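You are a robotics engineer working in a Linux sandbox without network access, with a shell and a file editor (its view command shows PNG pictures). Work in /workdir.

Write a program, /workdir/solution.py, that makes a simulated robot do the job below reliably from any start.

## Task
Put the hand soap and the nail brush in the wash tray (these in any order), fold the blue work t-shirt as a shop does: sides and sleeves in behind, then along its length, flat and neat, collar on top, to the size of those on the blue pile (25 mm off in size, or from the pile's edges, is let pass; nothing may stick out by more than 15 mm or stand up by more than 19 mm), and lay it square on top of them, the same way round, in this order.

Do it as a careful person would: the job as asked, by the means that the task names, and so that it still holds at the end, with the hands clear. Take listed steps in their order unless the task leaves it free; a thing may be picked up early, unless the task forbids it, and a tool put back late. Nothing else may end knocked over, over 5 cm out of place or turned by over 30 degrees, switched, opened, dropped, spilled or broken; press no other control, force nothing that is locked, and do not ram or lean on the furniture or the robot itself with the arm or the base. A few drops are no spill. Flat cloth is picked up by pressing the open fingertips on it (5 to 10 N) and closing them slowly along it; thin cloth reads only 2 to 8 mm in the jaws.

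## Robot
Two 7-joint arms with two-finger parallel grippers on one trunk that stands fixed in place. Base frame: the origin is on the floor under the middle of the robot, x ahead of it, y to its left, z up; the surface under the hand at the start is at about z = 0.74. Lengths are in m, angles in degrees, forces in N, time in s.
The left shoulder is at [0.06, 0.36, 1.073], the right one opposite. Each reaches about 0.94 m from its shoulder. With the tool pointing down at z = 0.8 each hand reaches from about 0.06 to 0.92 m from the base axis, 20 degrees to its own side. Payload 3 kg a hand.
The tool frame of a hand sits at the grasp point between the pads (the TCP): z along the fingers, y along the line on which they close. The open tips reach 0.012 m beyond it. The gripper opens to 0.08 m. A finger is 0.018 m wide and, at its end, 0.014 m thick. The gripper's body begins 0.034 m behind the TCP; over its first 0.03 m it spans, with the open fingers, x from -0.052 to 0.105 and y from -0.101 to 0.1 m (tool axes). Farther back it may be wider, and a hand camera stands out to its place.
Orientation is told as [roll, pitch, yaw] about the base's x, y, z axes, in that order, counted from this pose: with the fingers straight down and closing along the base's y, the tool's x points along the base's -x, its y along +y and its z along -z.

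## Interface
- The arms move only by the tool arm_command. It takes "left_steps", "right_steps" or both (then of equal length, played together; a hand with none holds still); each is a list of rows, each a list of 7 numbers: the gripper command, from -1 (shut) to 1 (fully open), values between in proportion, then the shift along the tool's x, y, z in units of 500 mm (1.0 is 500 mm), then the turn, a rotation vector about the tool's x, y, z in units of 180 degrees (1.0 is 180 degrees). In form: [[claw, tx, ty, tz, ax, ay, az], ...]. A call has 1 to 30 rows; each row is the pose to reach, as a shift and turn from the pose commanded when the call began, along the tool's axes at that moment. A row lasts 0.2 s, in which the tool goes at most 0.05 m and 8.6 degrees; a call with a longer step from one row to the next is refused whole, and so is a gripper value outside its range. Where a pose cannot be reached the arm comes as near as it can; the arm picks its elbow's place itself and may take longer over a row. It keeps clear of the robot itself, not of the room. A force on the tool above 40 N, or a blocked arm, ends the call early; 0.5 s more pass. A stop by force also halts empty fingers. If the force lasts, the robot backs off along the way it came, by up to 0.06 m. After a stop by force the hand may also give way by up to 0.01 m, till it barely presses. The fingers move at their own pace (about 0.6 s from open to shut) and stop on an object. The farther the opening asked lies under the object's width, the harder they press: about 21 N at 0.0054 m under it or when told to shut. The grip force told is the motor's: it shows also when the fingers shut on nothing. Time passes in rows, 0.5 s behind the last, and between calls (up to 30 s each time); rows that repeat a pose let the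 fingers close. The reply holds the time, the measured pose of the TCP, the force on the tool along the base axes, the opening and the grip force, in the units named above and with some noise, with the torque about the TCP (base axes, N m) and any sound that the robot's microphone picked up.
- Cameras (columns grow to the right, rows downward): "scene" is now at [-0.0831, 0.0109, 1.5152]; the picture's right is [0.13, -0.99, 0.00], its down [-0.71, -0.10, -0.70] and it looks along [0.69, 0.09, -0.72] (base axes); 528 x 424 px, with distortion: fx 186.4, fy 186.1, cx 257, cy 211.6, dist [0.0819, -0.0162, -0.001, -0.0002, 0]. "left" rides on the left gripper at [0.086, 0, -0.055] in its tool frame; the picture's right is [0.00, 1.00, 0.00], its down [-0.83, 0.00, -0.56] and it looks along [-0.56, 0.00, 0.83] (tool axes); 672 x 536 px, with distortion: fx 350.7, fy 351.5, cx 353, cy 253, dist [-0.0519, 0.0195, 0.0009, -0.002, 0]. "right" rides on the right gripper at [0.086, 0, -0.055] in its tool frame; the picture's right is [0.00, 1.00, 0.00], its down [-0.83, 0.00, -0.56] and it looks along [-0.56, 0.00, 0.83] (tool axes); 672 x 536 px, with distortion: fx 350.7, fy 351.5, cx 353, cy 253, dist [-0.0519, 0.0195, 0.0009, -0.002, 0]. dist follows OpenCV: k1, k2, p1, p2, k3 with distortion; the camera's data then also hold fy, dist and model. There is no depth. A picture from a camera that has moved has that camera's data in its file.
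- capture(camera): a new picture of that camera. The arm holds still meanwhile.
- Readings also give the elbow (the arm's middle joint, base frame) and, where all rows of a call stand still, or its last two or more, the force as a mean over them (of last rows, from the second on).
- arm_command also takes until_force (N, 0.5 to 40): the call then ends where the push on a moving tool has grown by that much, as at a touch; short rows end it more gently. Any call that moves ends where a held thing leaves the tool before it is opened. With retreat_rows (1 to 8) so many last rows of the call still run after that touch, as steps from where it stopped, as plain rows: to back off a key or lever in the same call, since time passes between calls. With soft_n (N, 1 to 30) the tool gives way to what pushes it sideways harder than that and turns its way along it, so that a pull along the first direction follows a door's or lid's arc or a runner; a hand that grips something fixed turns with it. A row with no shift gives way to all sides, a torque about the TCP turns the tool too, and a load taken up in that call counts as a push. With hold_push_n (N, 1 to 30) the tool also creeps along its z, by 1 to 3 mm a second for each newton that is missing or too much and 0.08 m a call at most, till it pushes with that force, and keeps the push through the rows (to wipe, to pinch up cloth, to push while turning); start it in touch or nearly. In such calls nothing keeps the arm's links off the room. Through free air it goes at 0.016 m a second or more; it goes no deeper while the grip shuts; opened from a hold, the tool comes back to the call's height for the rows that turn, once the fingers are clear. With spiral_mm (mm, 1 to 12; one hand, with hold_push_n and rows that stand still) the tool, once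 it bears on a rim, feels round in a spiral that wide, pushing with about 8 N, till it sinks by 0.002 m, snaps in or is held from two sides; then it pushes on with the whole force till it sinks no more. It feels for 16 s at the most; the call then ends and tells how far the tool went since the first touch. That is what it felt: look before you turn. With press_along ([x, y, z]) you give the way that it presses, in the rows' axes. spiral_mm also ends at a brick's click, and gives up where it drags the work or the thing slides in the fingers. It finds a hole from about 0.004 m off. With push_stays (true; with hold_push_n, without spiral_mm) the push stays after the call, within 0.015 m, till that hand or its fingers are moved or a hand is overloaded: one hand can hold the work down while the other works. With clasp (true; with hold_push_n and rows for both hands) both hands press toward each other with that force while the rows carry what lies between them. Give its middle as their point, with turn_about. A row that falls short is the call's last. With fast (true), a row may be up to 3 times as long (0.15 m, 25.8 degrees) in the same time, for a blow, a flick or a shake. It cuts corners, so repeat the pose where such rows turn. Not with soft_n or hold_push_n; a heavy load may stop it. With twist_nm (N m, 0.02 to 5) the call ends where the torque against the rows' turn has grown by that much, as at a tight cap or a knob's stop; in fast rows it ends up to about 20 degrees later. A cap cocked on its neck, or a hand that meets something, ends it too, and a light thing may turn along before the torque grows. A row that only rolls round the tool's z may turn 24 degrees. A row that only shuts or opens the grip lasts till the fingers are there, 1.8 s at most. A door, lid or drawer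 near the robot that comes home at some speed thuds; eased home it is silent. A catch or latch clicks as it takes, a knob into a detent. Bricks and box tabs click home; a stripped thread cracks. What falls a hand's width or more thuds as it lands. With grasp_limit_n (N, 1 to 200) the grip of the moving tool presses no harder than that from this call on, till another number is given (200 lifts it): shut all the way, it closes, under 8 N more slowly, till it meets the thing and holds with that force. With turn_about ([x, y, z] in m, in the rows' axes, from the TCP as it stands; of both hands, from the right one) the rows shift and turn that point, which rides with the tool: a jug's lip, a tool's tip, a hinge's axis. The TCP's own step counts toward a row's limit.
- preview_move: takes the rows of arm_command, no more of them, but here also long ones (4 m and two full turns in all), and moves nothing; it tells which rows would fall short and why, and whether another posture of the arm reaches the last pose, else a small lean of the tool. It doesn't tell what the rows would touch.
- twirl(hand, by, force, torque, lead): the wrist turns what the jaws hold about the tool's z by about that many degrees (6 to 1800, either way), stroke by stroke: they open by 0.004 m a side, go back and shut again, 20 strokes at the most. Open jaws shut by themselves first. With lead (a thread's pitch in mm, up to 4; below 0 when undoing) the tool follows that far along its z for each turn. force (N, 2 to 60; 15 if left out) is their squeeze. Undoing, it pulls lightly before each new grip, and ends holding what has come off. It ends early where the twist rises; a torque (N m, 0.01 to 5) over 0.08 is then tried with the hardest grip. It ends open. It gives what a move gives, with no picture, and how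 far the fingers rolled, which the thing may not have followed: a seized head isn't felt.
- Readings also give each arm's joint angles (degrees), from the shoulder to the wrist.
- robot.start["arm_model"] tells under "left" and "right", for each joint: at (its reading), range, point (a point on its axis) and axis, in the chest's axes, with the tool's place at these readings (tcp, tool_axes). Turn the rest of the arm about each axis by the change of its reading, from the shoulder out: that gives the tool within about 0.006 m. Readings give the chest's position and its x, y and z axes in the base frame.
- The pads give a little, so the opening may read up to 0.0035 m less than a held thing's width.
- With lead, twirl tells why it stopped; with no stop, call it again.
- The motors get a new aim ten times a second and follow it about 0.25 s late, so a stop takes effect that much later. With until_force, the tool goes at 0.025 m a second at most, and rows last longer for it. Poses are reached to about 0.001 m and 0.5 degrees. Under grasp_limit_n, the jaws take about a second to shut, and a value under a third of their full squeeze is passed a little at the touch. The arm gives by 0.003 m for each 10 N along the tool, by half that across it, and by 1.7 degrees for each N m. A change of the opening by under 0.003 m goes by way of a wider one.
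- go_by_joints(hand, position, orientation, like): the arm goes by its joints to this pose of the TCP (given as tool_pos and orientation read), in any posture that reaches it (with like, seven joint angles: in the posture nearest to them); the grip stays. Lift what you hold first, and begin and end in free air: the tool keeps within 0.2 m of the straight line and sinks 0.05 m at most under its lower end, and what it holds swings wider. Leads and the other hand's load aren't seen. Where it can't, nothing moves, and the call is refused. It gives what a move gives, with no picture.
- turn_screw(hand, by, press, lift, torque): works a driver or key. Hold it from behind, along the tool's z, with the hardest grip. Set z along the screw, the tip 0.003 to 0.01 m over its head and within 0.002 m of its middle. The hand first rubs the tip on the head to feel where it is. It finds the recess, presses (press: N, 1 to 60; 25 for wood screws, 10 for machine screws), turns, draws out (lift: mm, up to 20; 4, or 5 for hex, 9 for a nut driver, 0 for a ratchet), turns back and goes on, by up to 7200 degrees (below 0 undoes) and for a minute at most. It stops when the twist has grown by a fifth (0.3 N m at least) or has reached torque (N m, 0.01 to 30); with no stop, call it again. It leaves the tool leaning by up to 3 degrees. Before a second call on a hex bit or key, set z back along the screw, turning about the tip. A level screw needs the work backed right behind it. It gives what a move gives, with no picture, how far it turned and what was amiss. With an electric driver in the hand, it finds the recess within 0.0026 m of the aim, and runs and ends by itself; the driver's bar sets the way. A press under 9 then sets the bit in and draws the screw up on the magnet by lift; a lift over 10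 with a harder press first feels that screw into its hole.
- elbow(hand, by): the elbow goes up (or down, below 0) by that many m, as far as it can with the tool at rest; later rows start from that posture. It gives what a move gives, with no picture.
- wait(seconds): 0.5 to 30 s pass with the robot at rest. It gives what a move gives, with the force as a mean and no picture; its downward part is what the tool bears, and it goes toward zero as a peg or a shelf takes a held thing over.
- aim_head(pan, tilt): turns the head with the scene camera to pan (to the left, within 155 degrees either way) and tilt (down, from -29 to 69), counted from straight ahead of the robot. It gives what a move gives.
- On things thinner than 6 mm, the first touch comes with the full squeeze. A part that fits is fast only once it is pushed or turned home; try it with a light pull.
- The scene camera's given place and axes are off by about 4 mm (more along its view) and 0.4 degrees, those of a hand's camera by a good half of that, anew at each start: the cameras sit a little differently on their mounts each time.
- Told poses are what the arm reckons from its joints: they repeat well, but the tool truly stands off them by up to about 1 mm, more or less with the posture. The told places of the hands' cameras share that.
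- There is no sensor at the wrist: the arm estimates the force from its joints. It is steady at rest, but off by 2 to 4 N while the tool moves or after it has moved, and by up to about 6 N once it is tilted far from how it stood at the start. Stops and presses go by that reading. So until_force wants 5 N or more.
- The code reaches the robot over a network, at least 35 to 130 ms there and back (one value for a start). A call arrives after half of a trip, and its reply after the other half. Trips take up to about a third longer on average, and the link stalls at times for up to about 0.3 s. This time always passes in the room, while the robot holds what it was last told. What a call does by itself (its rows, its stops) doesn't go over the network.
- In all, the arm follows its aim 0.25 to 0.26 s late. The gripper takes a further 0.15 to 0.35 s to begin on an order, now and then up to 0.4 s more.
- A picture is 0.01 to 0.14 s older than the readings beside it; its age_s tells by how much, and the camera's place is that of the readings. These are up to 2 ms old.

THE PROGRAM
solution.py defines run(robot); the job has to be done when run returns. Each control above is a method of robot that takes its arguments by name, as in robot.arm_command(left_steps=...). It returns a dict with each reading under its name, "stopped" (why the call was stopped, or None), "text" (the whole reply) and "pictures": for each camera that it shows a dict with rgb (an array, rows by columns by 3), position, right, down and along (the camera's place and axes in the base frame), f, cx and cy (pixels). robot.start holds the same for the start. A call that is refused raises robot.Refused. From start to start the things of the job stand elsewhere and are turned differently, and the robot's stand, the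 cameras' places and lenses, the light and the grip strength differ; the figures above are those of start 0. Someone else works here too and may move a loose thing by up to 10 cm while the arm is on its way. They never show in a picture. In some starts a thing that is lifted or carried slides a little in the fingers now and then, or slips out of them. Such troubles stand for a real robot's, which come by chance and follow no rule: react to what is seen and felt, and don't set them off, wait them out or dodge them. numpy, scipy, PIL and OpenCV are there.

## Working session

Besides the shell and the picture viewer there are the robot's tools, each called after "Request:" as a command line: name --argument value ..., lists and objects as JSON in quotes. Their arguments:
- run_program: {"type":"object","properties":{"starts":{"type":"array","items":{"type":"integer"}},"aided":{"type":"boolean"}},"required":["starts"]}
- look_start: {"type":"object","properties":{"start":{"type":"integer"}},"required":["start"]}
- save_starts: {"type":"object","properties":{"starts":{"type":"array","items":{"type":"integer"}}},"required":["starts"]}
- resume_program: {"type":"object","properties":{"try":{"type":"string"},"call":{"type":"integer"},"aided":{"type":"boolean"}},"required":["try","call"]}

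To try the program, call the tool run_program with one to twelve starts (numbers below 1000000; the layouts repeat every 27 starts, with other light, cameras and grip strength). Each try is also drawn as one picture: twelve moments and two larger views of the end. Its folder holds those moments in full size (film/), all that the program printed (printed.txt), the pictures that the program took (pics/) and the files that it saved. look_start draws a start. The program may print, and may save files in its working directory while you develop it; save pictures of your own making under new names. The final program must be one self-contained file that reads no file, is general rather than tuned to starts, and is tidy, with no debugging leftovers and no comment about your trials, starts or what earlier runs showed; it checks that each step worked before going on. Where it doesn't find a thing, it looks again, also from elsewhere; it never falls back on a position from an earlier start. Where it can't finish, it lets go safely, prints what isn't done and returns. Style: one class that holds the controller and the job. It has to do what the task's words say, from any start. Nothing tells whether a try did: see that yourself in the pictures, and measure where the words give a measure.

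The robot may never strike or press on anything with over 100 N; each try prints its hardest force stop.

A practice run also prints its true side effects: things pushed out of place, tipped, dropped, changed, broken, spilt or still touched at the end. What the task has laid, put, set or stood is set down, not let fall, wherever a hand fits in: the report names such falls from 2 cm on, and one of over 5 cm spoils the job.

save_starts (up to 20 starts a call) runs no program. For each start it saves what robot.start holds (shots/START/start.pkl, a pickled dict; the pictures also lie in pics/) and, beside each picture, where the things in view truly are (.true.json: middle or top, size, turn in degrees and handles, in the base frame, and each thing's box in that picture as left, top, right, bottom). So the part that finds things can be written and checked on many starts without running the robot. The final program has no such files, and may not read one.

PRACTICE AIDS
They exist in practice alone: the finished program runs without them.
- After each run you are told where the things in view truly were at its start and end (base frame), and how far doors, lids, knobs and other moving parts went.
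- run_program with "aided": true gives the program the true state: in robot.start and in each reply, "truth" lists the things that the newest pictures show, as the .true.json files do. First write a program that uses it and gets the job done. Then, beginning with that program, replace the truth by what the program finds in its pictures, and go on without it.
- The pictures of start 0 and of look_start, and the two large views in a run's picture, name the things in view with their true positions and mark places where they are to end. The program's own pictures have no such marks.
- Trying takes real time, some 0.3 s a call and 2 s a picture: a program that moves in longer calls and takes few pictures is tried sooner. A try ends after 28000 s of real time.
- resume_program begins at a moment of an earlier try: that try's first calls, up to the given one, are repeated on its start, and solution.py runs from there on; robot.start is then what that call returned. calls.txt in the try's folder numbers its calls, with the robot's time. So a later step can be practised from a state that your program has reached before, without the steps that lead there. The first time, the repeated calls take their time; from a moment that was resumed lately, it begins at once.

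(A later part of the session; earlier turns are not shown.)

```bash
cd /workdir; wc -l src/*.py; cat src/a_head.py
```

```text
  349 src/a_head.py
  182 src/b_tray.py
  131 src/c_spread.py
  116 src/d_fold.py
  778 total
"""Put the soap and the nail brush in the wash tray, fold the work t-shirt and lay it on the pile.

A hand's pose is the vector [x, y, z, yaw, lean toward +x, lean toward +y] (m, degrees).
A thing on the table is the vector [x, y, heading of its long side, length, width].
"""
import cv2
import numpy as np
from scipy import ndimage
from scipy.spatial.transform import Rotation

HANDS = ("left", "right")
SHOULDER = {"left": np.array([0.06, 0.36, 1.073]), "right": np.array([0.06, -0.36, 1.073])}
FINGERS_DOWN = np.diag([-1.0, 1.0, -1.0])
WIDE = 0.08                     # the gripper's full opening
TIP = 0.012                     # the fingertips reach this far beyond the TCP
FINGER = 0.018                  # a finger's width
ONE_PLY = 0.0012                # jaws that read less hold nothing
TABLE = 0.74
CLOTH = TABLE + 0.004           # top of a shirt that lies flat
PRESSED = TABLE + 0.0022        # fingertips aimed at this height press on it with 5 to 7 N

# The top view: a grid on a level plane, rows along x and columns along y.
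CELL = 0.002
GRID = np.stack(np.meshgrid(np.arange(0.3, 1.3, CELL), np.arange(-0.95, 0.95, CELL), indexing="ij"), -1)

# Colour, rough length and width, and the heights between which the outline is seen.
THINGS = {
    "hand soap": ("green", 0.075, 0.046, 0.744, 0.762),
    "nail brush": ("wood", 0.084, 0.032, 0.758, 0.765),
    "wash tray": ("yellow", 0.16, 0.14, 0.755, 0.762),
    "pile": ("blue", 0.35, 0.278, 0.762, 0.775),
}
PILE_TOP = 0.779
PILE_AHEAD, PILE_BEHIND = 0.177, 0.166          # from the middle of its outline to the collar's peaks and to the fold
LEFT_REACH, PILE_TURN = (0.765, -0.21), 24      # the pile is brought to where the left hand gets over its collar
TURN_RADIUS = 0.17              # of the pile's friction on the table

# The shirt's cut, and how it is folded.
HALF_HEM = 0.23
HALF_COLLAR = 0.073             # from the middle line to a peak of the collar
FOLD_LINE = 0.651               # from hem to shoulder, where a side is folded in
FOLDED_WIDTH = 0.27
FOLDED_LENGTH = 0.362           # of cloth from the collar's peaks to the cross fold
RIDGE = WIDE / 2                # a pinch gathers a ridge this high
HEM_INSET, SHOULDER_INSET = 0.016, 0.024
EDGE_INSET = 0.052              # held this far in, a side that is folded under hangs in balance and stays shut
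SLEEVE_ON_HEAP = (0.0, -0.043)
SLEEVE_HEIGHT = 0.054
SLEEVE_YAW = 37
HEM_ON_HEAP = (0.165, -0.015)


def vec(*values):
    return np.array(values, float)


def unit(heading):
    return vec(np.cos(np.radians(heading)), np.sin(np.radians(heading)))


def heading_of(direction):
    return np.degrees(np.arctan2(direction[1], direction[0]))


def nearest_turn(angle, to, period=360):
    return to + (angle - to + period / 2) % period - period / 2


def pose(xy, z, yaw=0, lean=(0, 0)):
    return vec(xy[0], xy[1], z, yaw, lean[0], lean[1])


def shifted(hand_pose, xy=(0, 0), z=0):
    return hand_pose + pose(xy, z)


def tilt(lean):
    return Rotation.from_rotvec(np.radians([lean[1], -lean[0], 0]))


def axes_of(hand_pose):
    turn = tilt(hand_pose[4:]) * Rotation.from_euler("z", hand_pose[3], degrees=True)
    return turn.as_matrix() @ FINGERS_DOWN


def turn_between(axes, other):
    return Rotation.from_matrix(axes.T @ other).as_rotvec()


def spare_reach(hand, hand_pose):
    """How much farther the arm could stretch at this pose."""
    along = axes_of(hand_pose)[:, 2]
    arm = SHOULDER[hand] - (hand_pose[:3] - 0.207 * along)
    rise = arm @ along
    return 0.7194 - np.hypot(rise, np.sqrt(arm @ arm - rise * rise) - 0.088)


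def reaching(hand, xy, z, yaw, level_tips=False, lean=(0, 0)):
    """The pose with the least added lean that reaches a point; with level_tips both fingertips stay at one height."""
    outward = heading_of(np.array(xy) - SHOULDER[hand][:2])
    way = unit(nearest_turn(yaw, outward, 180) if level_tips else outward)
    options = [pose(xy, z, yaw, lean + way * more) for more in range(0, 110, 2)]
    return max(options, key=lambda option: min(spare_reach(hand, option), 0.01))


def tips_at(hand, xy, z, yaw, lean=0):
    """The pose that puts both fingertips at a height, leaning along the yaw by at least so much."""
    place = reaching(hand, xy, z + TIP, yaw, level_tips=True, lean=lean * unit(yaw))
    slant = np.radians(np.hypot(*place[4:]))
    return shifted(place, z=TIP * (np.cos(slant) - 1) + FINGER / 2 * np.sin(slant))


def project(picture, points):
    """The pixels at which a picture shows these points."""
    rays = points - picture["position"]
    depth = np.maximum(rays @ np.array(picture["along"]), 1e-3)
    x, y = rays @ np.array(picture["right"]) / depth, rays @ np.array(picture["down"]) / depth
    k1, k2, p1, p2, k3 = picture["dist"]
    r2 = np.minimum(x * x + y * y, 4)
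    gain = 1 + r2 * (k1 + r2 * (k2 + r2 * k3))
    column = picture["f"] * (x * gain + 2 * p1 * x * y + p2 * (r2 + 2 * x * x)) + picture["cx"]
    row = picture["fy"] * (y * gain + 2 * p2 * x * y + p1 * (r2 + 2 * y * y)) + picture["cy"]
    return column.astype(np.float32), row.astype(np.float32)


def top_view(picture, layer, z):
    """A layer of the picture, cast on the level plane at height z."""
    column, row = project(picture, np.dstack([GRID, np.full(GRID.shape[:2], z)]))
    return cv2.remap(layer.astype(np.float32), column, row, cv2.INTER_LINEAR)


def disc(radius):
    side = 2 * int(round(radius / CELL)) + 1
    return cv2.getStructuringElement(cv2.MORPH_ELLIPSE, (side, side))


def grown(mask, radius):
    change = cv2.dilate if radius > 0 else cv2.erode
    return change(mask.astype(np.uint8), disc(abs(radius))) > 0


def patches(mask, least_area):
    """The connected parts of a top view's mask, the largest first."""
    labels, _ = ndimage.label(mask)
    areas = np.bincount(labels.ravel())[1:] * CELL ** 2
    return [labels == index + 1 for index in np.argsort(-areas) if areas[index] >= least_area]


def box_around(points):
    centre, size, angle = cv2.minAreaRect((points * 1000).astype(np.float32))
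    heading = nearest_turn(angle if size[0] >= size[1] else angle + 90, 0, 180)
    return vec(centre[0] / 1000, centre[1] / 1000, heading, max(size) / 1000 + CELL / 2, min(size) / 1000 + CELL / 2)


def in_frame(points, frame):
    """Points as [along, to the left of] a frame [x, y, heading]."""
    return (points - frame[:2]) @ np.stack([unit(frame[2]), unit(frame[2] + 90)], 1)


def from_frame(frame, along, left):
    return frame[:2] + along * unit(frame[2]) + left * unit(frame[2] + 90)


def covered_by(box, margin=0.0):
    return (np.abs(in_frame(GRID, box)) <= box[3:5] / 2 + margin).all(-1)


def profile(points, axis, side):
    """The outline of points on one side (+1 or -1) of an axis: stations across it, and the reach at each."""
    across = np.round(points[:, 1 - axis] / (2 * CELL)).astype(int)
    stations = np.unique(across)
    return stations * 2 * CELL, side * np.array(ndimage.maximum(side * points[:, axis], across - stations[0] + 1, stations - stations[0] + 1))


def fit_line(stations, values):
    """Slope and offset of the line that most of the values follow."""
    first, second = np.triu_indices(len(stations), max(1, len(stations) // 4))
    slope = np.median((values[second] - values[first]) / (stations[second] - stations[first]))
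    return slope, np.median(values - slope * stations)


class Job:
    def __init__(self, robot):
        self.robot = robot
        self.state = robot.start
        self.aim = {hand: self.measured(hand, 0) for hand in HANDS}
        self.gap = {hand: WIDE for hand in HANDS}
        self.table_colour = {}

    # ---- moving ----

    def measured(self, hand, near_yaw):
        turn = Rotation.from_euler("xyz", self.state[hand + "_orientation"], degrees=True)
        along = turn.apply([0, 0, -1])
        lean = unit(heading_of(along)) * np.degrees(np.arccos(np.clip(-along[2], -1, 1)))
        yaw = heading_of((tilt(lean).inv() * turn).apply([1, 0, 0]))
        return vec(*self.state[hand + "_tool_pos"], nearest_turn(yaw, near_yaw), *lean)

    def opening(self, hand):
        return self.state[hand + "_opening"]

    def play(self, rows, **options):
        """Play a list of (pose, opening) for each hand. Tells whether it ran to its end."""
        count = len(next(iter(rows.values())))
        for first in range(0, count, 30):
            steps = {}
            for hand in rows:
                origin, axes = self.aim[hand][:3], axes_of(self.aim[hand])
                part = rows[hand][first:first + 30]
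                steps[hand + "_steps"] = [
                    vec(2 * gap / WIDE - 1, *((goal[:3] - origin) @ axes / 0.5), *(turn_between(axes, axes_of(goal)) / np.pi)).tolist()
                    for goal, gap in part]
            self.state = self.robot.arm_command(**steps, **options)
            for hand in rows:
                goal, self.gap[hand] = rows[hand][first:first + 30][-1]
                actual = self.measured(hand, self.aim[hand][3] if self.state["stopped"] else goal[3])
                strayed = np.linalg.norm(actual[:3] - goal[:3]) > 0.015 or np.abs(actual[3:] - goal[3:]).max() > 4
                self.aim[hand] = actual if strayed or self.state["stopped"] or "out of reach" in self.state["text"] else goal
            if self.state["stopped"]:
                return False
        return True

    def move(self, paths, speed=0.23, rest=0, gaps=None, **options):
        """Lead each hand through its poses, both in step, easing in and out."""
        count = max(map(len, paths.values()))
        keys = {hand: np.array([self.aim[hand], *path, *path[-1:] * (count - len(path))]) for hand, path in paths.items()}
        legs = np.full(count, 1e-3)
        for key in keys.values():
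            change = np.diff(key, axis=0)
            turn = np.hypot(change[:, 3], np.linalg.norm(change[:, 4:], axis=1)) + np.abs(change[:, 3]) * key[1:, 4:].any(1) * 0.3
            legs = np.max([legs, np.linalg.norm(change[:, :3], axis=1) / speed, turn / 38], 0)
        times = np.append(0, np.cumsum(legs))
        ramp = min(0.6, times[-1])
        middles = 0.2 * (np.arange(np.ceil((times[-1] + ramp) / 0.2)) + 0.5)
        pace = np.minimum(1, np.minimum(middles, middles[::-1]) / ramp)
        moments = np.append(np.cumsum(pace) / pace.sum(), np.ones(rest)) * times[-1]
        return self.play({hand: [(vec(*(np.interp(moment, times, values) for values in key.T)), (gaps or self.gap).get(hand, self.gap[hand]))
                                 for moment in moments] for hand, key in keys.items()}, **options)

    def travel(self, paths, **options):
        """A move of empty hands on which nothing should be met. An arm that gets stuck is unwound and sent again."""
        for _ in range(2):
            self.move(paths, **options)
            stuck = [hand for hand, path in paths.items() if np.linalg.norm(self.aim[hand][:3] - path[-1][:3]) > 0.03]
            if not stuck:
                return
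            if min(self.gap.values()) == 0:
                break
            for hand in stuck:
                self.unwind(hand)
            paths = {hand: [pose(path[0], max(path[0][2], TABLE + 0.2), path[0][3], path[0][4:]), *path] if hand in stuck else path[-1:]
                     for hand, path in paths.items()}
        raise RuntimeError(f"a hand does not get where it should ({self.state['stopped'] or 'out of reach'})")

    def unwind(self, hand):
        """Take an arm back to its plain posture, high over the table's front."""
        self.move({hand: [shifted(self.aim[hand], z=max(TABLE + 0.25 - self.aim[hand][2], 0.01))]})
        self.state = self.robot.go_by_joints(hand=hand, position=[0.5, 1.2 * SHOULDER[hand][1], 1.1], orientation=[0, 0, 0],
                                             like=list(self.robot.start[hand + "_joint angles"]))
        self.aim[hand] = self.measured(hand, 0)

    def grip(self, gaps, rows=3, **options):
        return self.play({hand: [(self.aim[hand], gap)] * rows for hand, gap in gaps.items()}, **options)

    def pinch(self, spots, gap=WIDE):
        """Press the open fingertips on flat cloth and shut them along it."""
        self.travel({hand: [shifted(spot, z=0.05), shifted(spot, z=0.016)] for hand, spot in spots.items()}, gaps=dict.fromkeys(spots, gap))
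        self.move({hand: [spot] for hand, spot in spots.items()}, speed=0.06)
        self.grip(dict.fromkeys(spots, 0), rows=1)

    # ---- seeing ----

    def look(self, hand):
        """A picture from a hand's camera, with a mask for each colour of the job."""
        picture = dict(self.robot.capture(camera=hand)["pictures"][hand])
        return self.sort_colours(hand, picture)

    def sort_colours(self, hand, picture):
        colour = np.log(cv2.GaussianBlur(picture["rgb"].astype(np.float32), (0, 0), 1) + 4)
        clear = np.zeros(colour.shape[:2], bool)
        clear[2:342, 2:-2] = True          # the fingers fill the rows below
        if hand not in self.table_colour:
            samples = colour[clear]
            self.table_colour[hand] = np.median(samples[samples[:, 0] > np.percentile(samples[:, 0], 70)], 0)
        red, green, blue = np.moveaxis(colour - self.table_colour[hand], -1, 0)
        lit = clear & (green > -2)
        picture["masks"] = {
            "clear": clear,
            "blue": clear & (blue - red > 0.36) & (blue - green > 0.15),
            "green": lit & (green - red > 0.2) & (green - blue > 0.05),
            "wood": lit & (green - red < -0.1) & (blue - red < -0.24) & (green - blue < 0.48),
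            "yellow": lit & (green - blue > 0.55),
            "table": clear & (green > -0.45) & (np.abs(blue - red) < 0.15),
        }
        return picture

    @staticmethod
    def seen(picture, colour, *heights):
        """Where a colour lies in the top view; with several heights, the ground plan of a thing that spans them."""
        return np.all([top_view(picture, picture["masks"][colour], z) > 0.5 for z in heights], 0)

    def spot(self, picture, name):
        """Where a picture shows the whole of a thing, or None."""
        colour, length, width, low, high = THINGS[name]
        mask = ndimage.binary_fill_holes(grown(grown(self.seen(picture, colour, low, high), 0.002), -0.002))
        mask = grown(grown(mask, -width / 8), width / 8)
        hidden = grown(~self.seen(picture, "clear", low, high), 0.002)
        for patch in patches(mask, 0.55 * length * width):
            box = box_around(GRID[patch])
            filled = patch.sum() * CELL ** 2 / (box[3] * box[4])
            if filled > 0.8 and np.abs(box[3:] / (length, width) - 1).max() < 0.25 and not (patch & hidden).any():
                return box
        return None

    def way_up(self, hand, y):
        """The way to a place from which a hand's camera overlooks the table."""
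        return [shifted(self.aim[hand], z=0.08 * (self.aim[hand][2] < TABLE + 0.1)), pose((0.55, y), 1.25)]

    def survey(self, views):
        """Raise the hands over these places across the table and take a picture with each."""
        self.travel({hand: self.way_up(hand, y) for hand, y in views.items()}, gaps=dict.fromkeys(views, WIDE))
        return [self.look(hand) for hand in views]

    def find(self, name, pictures=()):
        """Find a thing in the pictures at hand, else look for it from other places."""
        for views in (None, {"left": 0.25, "right": -0.4}, {"left": 0.55, "right": -0.1}, {"left": 0.0, "right": -0.6}):
            for picture in self.survey(views) if views else pictures:
                box = self.spot(picture, name)
                if box is not None:
                    return box
        raise RuntimeError(f"the {name} is not to be seen")

    def shirt_in(self, picture, *heights):
        """The shirt's outline in the top view: the largest blue patch on the table beside the pile."""
        mask = ndimage.binary_fill_holes(self.seen(picture, "blue", *heights))
        mask &= ~covered_by(self.pile, 0.02) & (GRID[..., 1] < self.table_end)
        found = patches(grown(grown(mask, -0.004), 0.004), 0.02)
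        return found[0] if found else None

    def take_stock(self):
        pictures = self.survey({"left": 0.25, "right": -0.4})
        table = patches(grown(grown(self.seen(pictures[0], "table", TABLE), -0.01), 0.01), 0.05)
        if not table:
            raise RuntimeError("the table is not to be seen")
        self.table_front = np.percentile(profile(GRID[table[0]], 0, -1)[1], 30) - 0.002
        self.table_end = np.percentile(profile(GRID[table[0]], 1, 1)[1], 70)
        self.tray = self.tray_home = self.find("wash tray", pictures)
        self.pile = self.pile_home = self.find("pile", pictures[::-1])
        return pictures
```

```bash
cd /workdir; cat src/b_tray.py
```

```text
    # ---- the soap and the nail brush ----

    def aside(self, hand):
        """The way that takes the other hand out of this one's way."""
        other = HANDS[hand == "left"]
        return {other: [pose((0.5, SHOULDER[other][1] * 1.45), 1.08, self.aim[other][3])]}

    def lies_in_tray(self, item):
        corners = np.array([from_frame(item, a * item[3] / 2, b * item[4] / 2) for a in (-1, 1) for b in (-1, 1)])
        return (np.abs(in_frame(corners, self.tray)) < self.tray[3:] / 2 - 0.001).all()

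    def pick(self, hand, name, item, off_centre):
        """Look at the item from close by and grip it across its width. Tells whether it is held."""
        for _ in range(3):
            yaw = nearest_turn(item[2], -90 if hand == "left" else 90, 180)
            self.travel({hand: [pose(item, TABLE + 0.13, yaw)], **self.aside(hand)}, gaps={hand: WIDE})
            before, item = item, self.spot(self.look(hand), name)
            if item is None:
                return False
            if np.linalg.norm(item[:2] - before[:2]) < 0.03:
                break
        width = max(item[4], THINGS[name][2])
        grasp = pose(from_frame(item, off_centre, 0), TABLE + 0.018, nearest_turn(item[2], yaw, 180))
        if spare_reach(hand, grasp) < 0:
            return False
        self.travel({hand: [shifted(grasp, z=0.06), shifted(grasp, z=0.03)]}, gaps={hand: min(width + 0.018, WIDE)})
        self.move({hand: [grasp]}, until_force=8)
        if self.aim[hand][2] > grasp[2] + 0.007:
            return False
        self.grip({hand: 0}, rows=6)
        if abs(self.opening(hand) - width) > 0.009:
            self.grip({hand: min(width + 0.018, WIDE)})
            return False
        return True

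    def carry(self, hand, way, floor):
        """Carry the held item just over the things on the table and set it down. Tells whether it got there."""
        width, start = self.opening(hand), self.aim[hand]
        lifted = start[2] + 0.04
        path = [shifted(start, z=0.04)] + [pose(xy, lifted, yaw) for xy, yaw in way]
        down = shifted(path[-1], z=floor - TABLE - 0.04)
        if not self.move({hand: path + [shifted(down, z=0.02)]}, speed=0.18) or self.opening(hand) < width - 0.01:
            if self.opening(hand) < 0.01:
                return False
            down = pose(self.aim[hand], start[2], self.aim[hand][3])
        self.move({hand: [shifted(down, z=-0.006)]}, until_force=6)
        if self.aim[hand][2] > down[2] + 0.01 and floor > TABLE and self.opening(hand) > 0.01:
            self.move({hand: [pose(self.aim[hand], lifted, self.aim[hand][3]), pose(*way[-2][:1], lifted, way[-2][1])]}, speed=0.15)
            self.move({hand: [pose(self.aim[hand], start[2] - 0.006, self.aim[hand][3])]}, until_force=6)
        self.grip({hand: min(width + 0.014, WIDE)}, rows=4)
        return True

    def handover_place(self, picture):
        """The freest place near the table's front that both hands reach."""
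        taken = ~self.seen(picture, "clear", TABLE) | (GRID[..., 0] < self.table_front)
        for colour in ("blue", "green", "wood", "yellow"):
            taken |= grown(grown(self.seen(picture, colour, TABLE + 0.015), -0.004), 0.004)
        room = ndimage.distance_transform_edt(~taken)
        for hand in HANDS:
            room[np.linalg.norm(GRID - SHOULDER[hand][:2], axis=-1) > 0.76] = 0
        return GRID[np.unravel_index(room.argmax(), room.shape)]

    def stow(self, name, item, slot):
        """Put an item in the tray, slot from its middle; the right hand passes on what the left cannot reach."""
        for attempt in range(8):
            if self.lies_in_tray(item):
                return
            hand = "left" if spare_reach("left", pose(item, TABLE + 0.018)) > 0.012 else "right"
            if hand == "right":
                place = self.handover_place(self.survey({"right": -0.15, "left": 0.45})[0])
                way, floor = [(place, 90)], TABLE
            else:
                lane, yaw = self.table_front + 0.055, self.tray[2] - 90
                way = [((lane, item[1]), yaw), ((lane, self.tray[1] - 0.15), yaw), (from_frame(self.tray, slot, 0), yaw)]
                floor = TABLE + 0.004
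            arrived = self.pick(hand, name, item, (0, 0, 0.012, -0.012)[attempt % 4]) and self.carry(hand, way, floor)
            here = self.aim[hand]
            self.travel({hand: [shifted(here, z=0.08), pose(here, TABLE + 0.26, here[3])]})
            picture = self.look(hand)
            item = self.find(name, [picture])
            if hand == "left" and arrived:
                self.tray = self.tray_home = self.find("wash tray", [picture])
        if not self.lies_in_tray(item):
            raise RuntimeError(f"the {name} could not be put in the tray")

    def fill_tray(self, pictures):
        slots = {"hand soap": 0.029, "nail brush": -0.036}
        items = {name: self.find(name, pictures) for name in slots}
        for name in sorted(slots, key=lambda name: -items[name][1]):
            self.stow(name, items[name], slots[name])

    # ---- sliding the tray and the pile ----

    @staticmethod
    def stroke(hand, box, goal, side, lean, share):
        """The poses that push a box toward its goal, at side degrees from its heading; off centre, so that it turns too."""
        frame = vec(*box[:2], box[2] + side)
        depth, width = box[3:5] if side == 0 else box[4:2:-1]
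        length = (goal[:2] - box[:2]) @ unit(goal[2] + side)
        most = share * np.degrees(length * max(width / 2 - 0.055, 0) / TURN_RADIUS ** 2)
        turn = np.clip(goal[2] - box[2], -most, most)
        off_centre = -np.radians(turn) / length * TURN_RADIUS ** 2
        length /= np.cos(np.radians(goal[2] - box[2] - turn / 2))
        yaw = nearest_turn(frame[2], 45 if hand == "right" else -45, 180)
        path = []
        for part in (0, 0, 0.3, 0.7, 1):
            now = vec(*frame[:2] + part * length * unit(frame[2] + part * turn / 2), frame[2] + part * turn)
            behind = depth / 2 + 0.009 + lean * 0.0002 + (0 if path else 0.02)
            path.append(pose(from_frame(now, -behind, off_centre), TABLE + 0.0155, yaw + part * turn, lean * unit(now[2])))
        return path

    def shove(self, hand, box, goal, side, lean=0):
        """Push a box along the table with two open fingertips, low on its side. Tells about where it got to."""
        strokes = [self.stroke(hand, box, goal, side, lean, share) for share in (1, 0.6, 0.3, 0)]
        start, *path = max(strokes, key=lambda path: min(0, *(spare_reach(hand, place) for place in path)))
        self.travel({hand: [shifted(start, z=0.12), shifted(start, z=0.03)], **self.aside(hand)}, gaps={hand: WIDE})
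        if self.move({hand: [start]}, until_force=8):
            self.move({hand: path}, speed=0.1)
        end = self.aim[hand]
        clear = shifted(end, -0.015 * unit(box[2] + side), 0.004)
        self.travel({hand: [clear, shifted(clear, z=0.08)]})
        return box[:2] + end[:2] - path[0][:2]

    def slide_tray(self, y):
        """Push the tray along the table's front, till its middle is at y."""
        goal = vec(self.tray_home[0], y, self.tray_home[2])
        for _ in range(3):
            if abs(y - self.tray[1]) < 0.012:
                return
            self.shove("left", self.tray, goal, 90 * np.sign(y - self.tray[1]))
            self.travel({"left": [pose((self.tray[0] - 0.06, y), TABLE + 0.26, -45)]})
            self.tray = self.find("wash tray", [self.look("left")])
        if abs(y - self.tray[1]) > 0.025:
            raise RuntimeError("the wash tray does not slide")

    def look_over(self, xy):
        self.travel({"right": [pose((np.clip(xy[0] - 0.2, 0.44, 0.58), xy[1]), 1.25)]}, gaps={"right": WIDE})
        return self.look("right")

    def view_pile(self, xy):
        self.pile = self.find("pile", [self.look_over(xy)])

    def drag_pile(self, xy):
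        """Draw the pile toward xy by pressing on its top. Tells about where it got to."""
        way, yaw = xy - self.pile[:2], self.pile[2]
        press = tips_at("right", from_frame(self.pile, -0.02, 0), PILE_TOP - 0.0115, yaw, lean=12)
        self.travel({"right": [shifted(press, z=0.09), shifted(press, z=0.02)], **self.aside("right")}, gaps={"right": WIDE})
        if self.move({"right": [press]}, speed=0.02):
            self.move({"right": [shifted(press, way * (1 + 0.003 / np.linalg.norm(way)))]}, speed=0.05)
        self.travel({"right": [shifted(self.aim["right"], z=0.07)]})
        return self.pile[:2] + self.aim["right"][:2] - press[:2]

    def fetch_pile(self):
        """Bring the pile to where both hands reach over it."""
        self.view_pile(self.pile)
        self.pile_home = self.pile
        for _ in range(10):
            turn = PILE_TURN - self.pile[2] if self.pile[2] < PILE_TURN - 8 else 0
            heading = self.pile[2] + turn
            goal = vec(*from_frame(vec(*LEFT_REACH, heading), -PILE_AHEAD, EDGE_INSET - FOLDED_WIDTH / 2), heading)
            run_up = np.radians(turn) * TURN_RADIUS ** 2 / 0.12
            target = goal[:2] - run_up * unit(heading + 90 - turn / 2)
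            if np.linalg.norm(target - self.pile[:2]) > (0.03 if turn else 0.015):
                self.view_pile(self.drag_pile(target))
            elif turn:
                self.view_pile(self.shove("right", self.pile, goal, 90))
            else:
                return
        raise RuntimeError("the pile does not slide")

    def return_pile(self):
        """Push the pile back to its place, with the fingers leaning clear of the shirt on it."""
        home = self.pile_home
        for _ in range(8):
            ahead, left = -in_frame(self.pile[:2], home)
            if abs(left) < 0.015 and ahead < 0.015:
                return
            side = 90 * np.sign(left) if abs(left) >= 0.015 else 0
            self.view_pile(self.shove("right", self.pile, home, side, lean=14))
        if np.linalg.norm(self.pile[:2] - home[:2]) > 0.035:
            raise RuntimeError("the pile does not slide back")
```

```bash
cd /workdir; cat src/c_spread.py
```

```text
    # ---- spreading the shirt ----

    def find_shirt(self, y, *heights):
        for view in (y, y + 0.1, y - 0.1):
            self.travel({"left": self.way_up("left", view), "right": self.way_up("right", view - 0.65)}, gaps=dict.fromkeys(HANDS, WIDE))
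            mask = self.shirt_in(self.look("left"), *heights)
            if mask is not None:
                return mask
        raise RuntimeError("the shirt is not to be seen")

    @staticmethod
    def corner_near(mask, xy, radius):
        """A place to pinch just inside the outline's sharpest corner near xy, or None."""
        cover = cv2.filter2D(mask.astype(np.float32), -1, disc(0.022) / disc(0.022).sum())
        distance = np.linalg.norm(GRID - xy, axis=-1)
        score = np.where(mask & (distance < radius), cover + 2 * distance, np.inf)
        tip = np.unravel_index(score.argmin(), score.shape)
        if not score[tip] < 0.6:
            return None
        inward = GRID[mask & (np.linalg.norm(GRID - GRID[tip], axis=-1) < 0.025)].mean(0) - GRID[tip]
        return GRID[tip] + 0.016 * inward / np.linalg.norm(inward)

    def take_sleeve(self, heap):
        """Nip the flap that lies on top of the heap, no deeper than it takes to catch it."""
        xy = from_frame(heap, *SLEEVE_ON_HEAP)
        for z in TABLE + SLEEVE_HEIGHT - vec(0, 0.009, 0.018, 0.027):
            nip = reaching("right", xy, z, heap[2] + SLEEVE_YAW)
            self.travel({"right": [shifted(nip, z=0.06), nip]}, gaps={"right": 0.05})
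            self.grip({"right": 0}, rows=1)
            self.move({"right": [shifted(nip, (0, -0.03), 0.04)]})
            if self.opening("right") > ONE_PLY:
                return
        raise RuntimeError("the sleeve could not be taken")

    def take_hem_corner(self, xy):
        for _ in range(3):
            self.travel({"left": [pose(xy + (0, 0.03), TABLE + 0.14)]}, gaps={"left": WIDE})
            mask = grown(grown(self.seen(self.look("left"), "blue", CLOTH + 0.006), -0.002), 0.002)
            corner = self.corner_near(mask, xy, 0.05)
            if corner is not None:
                self.pinch({"left": tips_at("left", corner, CLOTH, 0)}, 0.056)
                if self.opening("left") > ONE_PLY:
                    return
        raise RuntimeError("the hem's corner could not be taken")

    def take_from_heap(self):
        """Take one side of the shirt: the sleeve's end in the right hand, the hem's corner in the left."""
        points = GRID[self.find_shirt(0.15, CLOTH, TABLE + 0.03)]
        axis = np.linalg.eigh(np.cov(points.T))[1][:, 1]
        axis *= -np.sign((((points - points.mean(0)) @ axis) ** 3).mean())     # toward the broad end
        heap = vec(*points.mean(0), heading_of(axis))
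        corner = from_frame(heap, *HEM_ON_HEAP)
        self.travel({"left": [pose(corner + (-0.05, 0.2), TABLE + 0.2)],
                     "right": [pose(heap[:2] + (-0.03, -0.1), TABLE + 0.2, heap[2] + SLEEVE_YAW)]})
        self.take_sleeve(heap)
        self.travel({"right": [pose(from_frame(heap, -0.14, 0), TABLE + 0.15, 180)], "left": [pose(corner + (0, 0.03), TABLE + 0.14)]})
        self.take_hem_corner(corner)

    def take_far_side(self, mask):
        """Take the two far corners of a shirt that lies spread, but not smooth."""
        points, spots = GRID[mask], {}
        for hand, way, yaw in (("left", 45, 0), ("right", -25, 180)):
            tip = points[(points @ unit(way)).argmax()]
            spots[hand] = tips_at(hand, tip - 0.025 * unit(way), PRESSED, yaw)
        self.travel({hand: [shifted(spot, z=0.15)] for hand, spot in spots.items()})
        self.pinch(spots, 0.056)
        self.holding()

    def holding(self):
        if min(self.opening(hand) for hand in HANDS) < ONE_PLY:
            raise RuntimeError("the shirt slipped from a hand")

    def lead(self, places, yaws, **options):
        """Move the cloth in both hands through places: for each a pair of (xy, z)."""
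        self.sweep([{hand: reaching(hand, *place[side], yaws[side]) for side, hand in enumerate(HANDS)} for place in places], **options)

    def sweep(self, keys, **options):
        """Move the cloth in both hands through pairs of poses."""
        self.travel({hand: [key[hand] for key in keys] for hand in HANDS}, **options)
        self.holding()

    def let_go(self, gap, ways):
        """Open both hands and draw them off the cloth, each along its way."""
        self.grip(dict.fromkeys(HANDS, gap), rows=1)
        self.move({hand: [shifted(self.aim[hand], way[:2], way[2]), shifted(self.aim[hand], way[:2], 0.09)] for hand, way in zip(HANDS, ways)})

    def lay_open(self):
        """Let the shirt hang from its side, then draw it over the table's front edge, so that it lies smooth, face up."""
        span, edge, slant, yaws = 0.54, self.table_front, 0.16, (0, 180)
        right = max(-0.13, self.pile[1] + 0.27)
        self.lead([(((0.7, 0.25), 1.0), ((0.7, -0.15), 1.1)), (((0.55, 0.36), 1.3), ((0.55, -0.16), 1.41))], yaws)
        self.lead([(((edge - 0.075, right + span - slant), TABLE + 0.24), ((edge - 0.075, right - slant), TABLE + 0.26))], yaws)
        places = []
        for drawn, slope, rest in ((0.25, 70, 0.9), (0.25, 45, 0.7), (0.26, 25, 0.5), (0.29, 10, 0.3), (0.335, 3, 0)):
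            ends = [(edge, CLOTH + 0.004) + (drawn + extra) * unit(slope) for extra in (0, 0.02)]
            places.append([((x, right + y - slant * rest), z) for (x, z), y in zip(ends, (span, 0))])
        self.lead(places, yaws)
        self.let_go(0.04, [(0, 0.04, 0.01), (0, -0.04, 0.01)])

    def side_fold_line(self, mask):
        """The ends, at hem and shoulder, of the line on which the far side folds in; None if the shirt does not lie open."""
        points = GRID[mask & (GRID[..., 0] > self.table_front + 0.02)]
        (ys, far), (xs, left) = profile(points, 0, 1), profile(points, 1, 1)
        seam = (ys < ys[-1] - 0.08) & (ys > ys[-1] - 0.33)
        hem = xs < np.median(far[ys > ys[-1] - 0.33]) - 0.04
        if min(seam.sum(), hem.sum()) < 30:
            return None
        (seam_slope, seam_x), (hem_slope, hem_y) = fit_line(ys[seam], far[seam]), fit_line(xs[hem], left[hem])
        y = (hem_y + hem_slope * seam_x) / (1 - hem_slope * seam_slope)
        frame = vec(seam_x + seam_slope * y, y, heading_of((-1, -hem_slope)))     # on the hem's corner, heading along the hem
        inward, up = profile(in_frame(points, frame), 1, 1)
        top = np.where((inward > 0.09) & (inward < 0.26), up, 0).argmax()
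        peak = vec(inward[top], up[top])
        across = peak[0] - FOLDED_WIDTH / 2 + HALF_COLLAR
        shoulder = vec(across, np.interp(across, inward, up))
        has_collar = min(peak[1] - shoulder[1], 2 * (peak[1] - np.interp(peak[0] + 0.04, inward, up))) > 0.014
        if not has_collar or abs(seam_slope + hem_slope) > 0.2 or not -0.07 < shoulder[1] - FOLD_LINE < 0.02:
            return None
        return from_frame(frame, HALF_HEM - FOLDED_WIDTH / 2, 0), from_frame(frame, *shoulder)

    def spread_shirt(self):
        self.take_from_heap()
        for _ in range(3):
            self.lay_open()
            mask = self.find_shirt(0.15, CLOTH)
            line = self.side_fold_line(mask)
            if line is not None:
                return line
            self.take_far_side(mask)
        raise RuntimeError("the shirt does not lie open")
```

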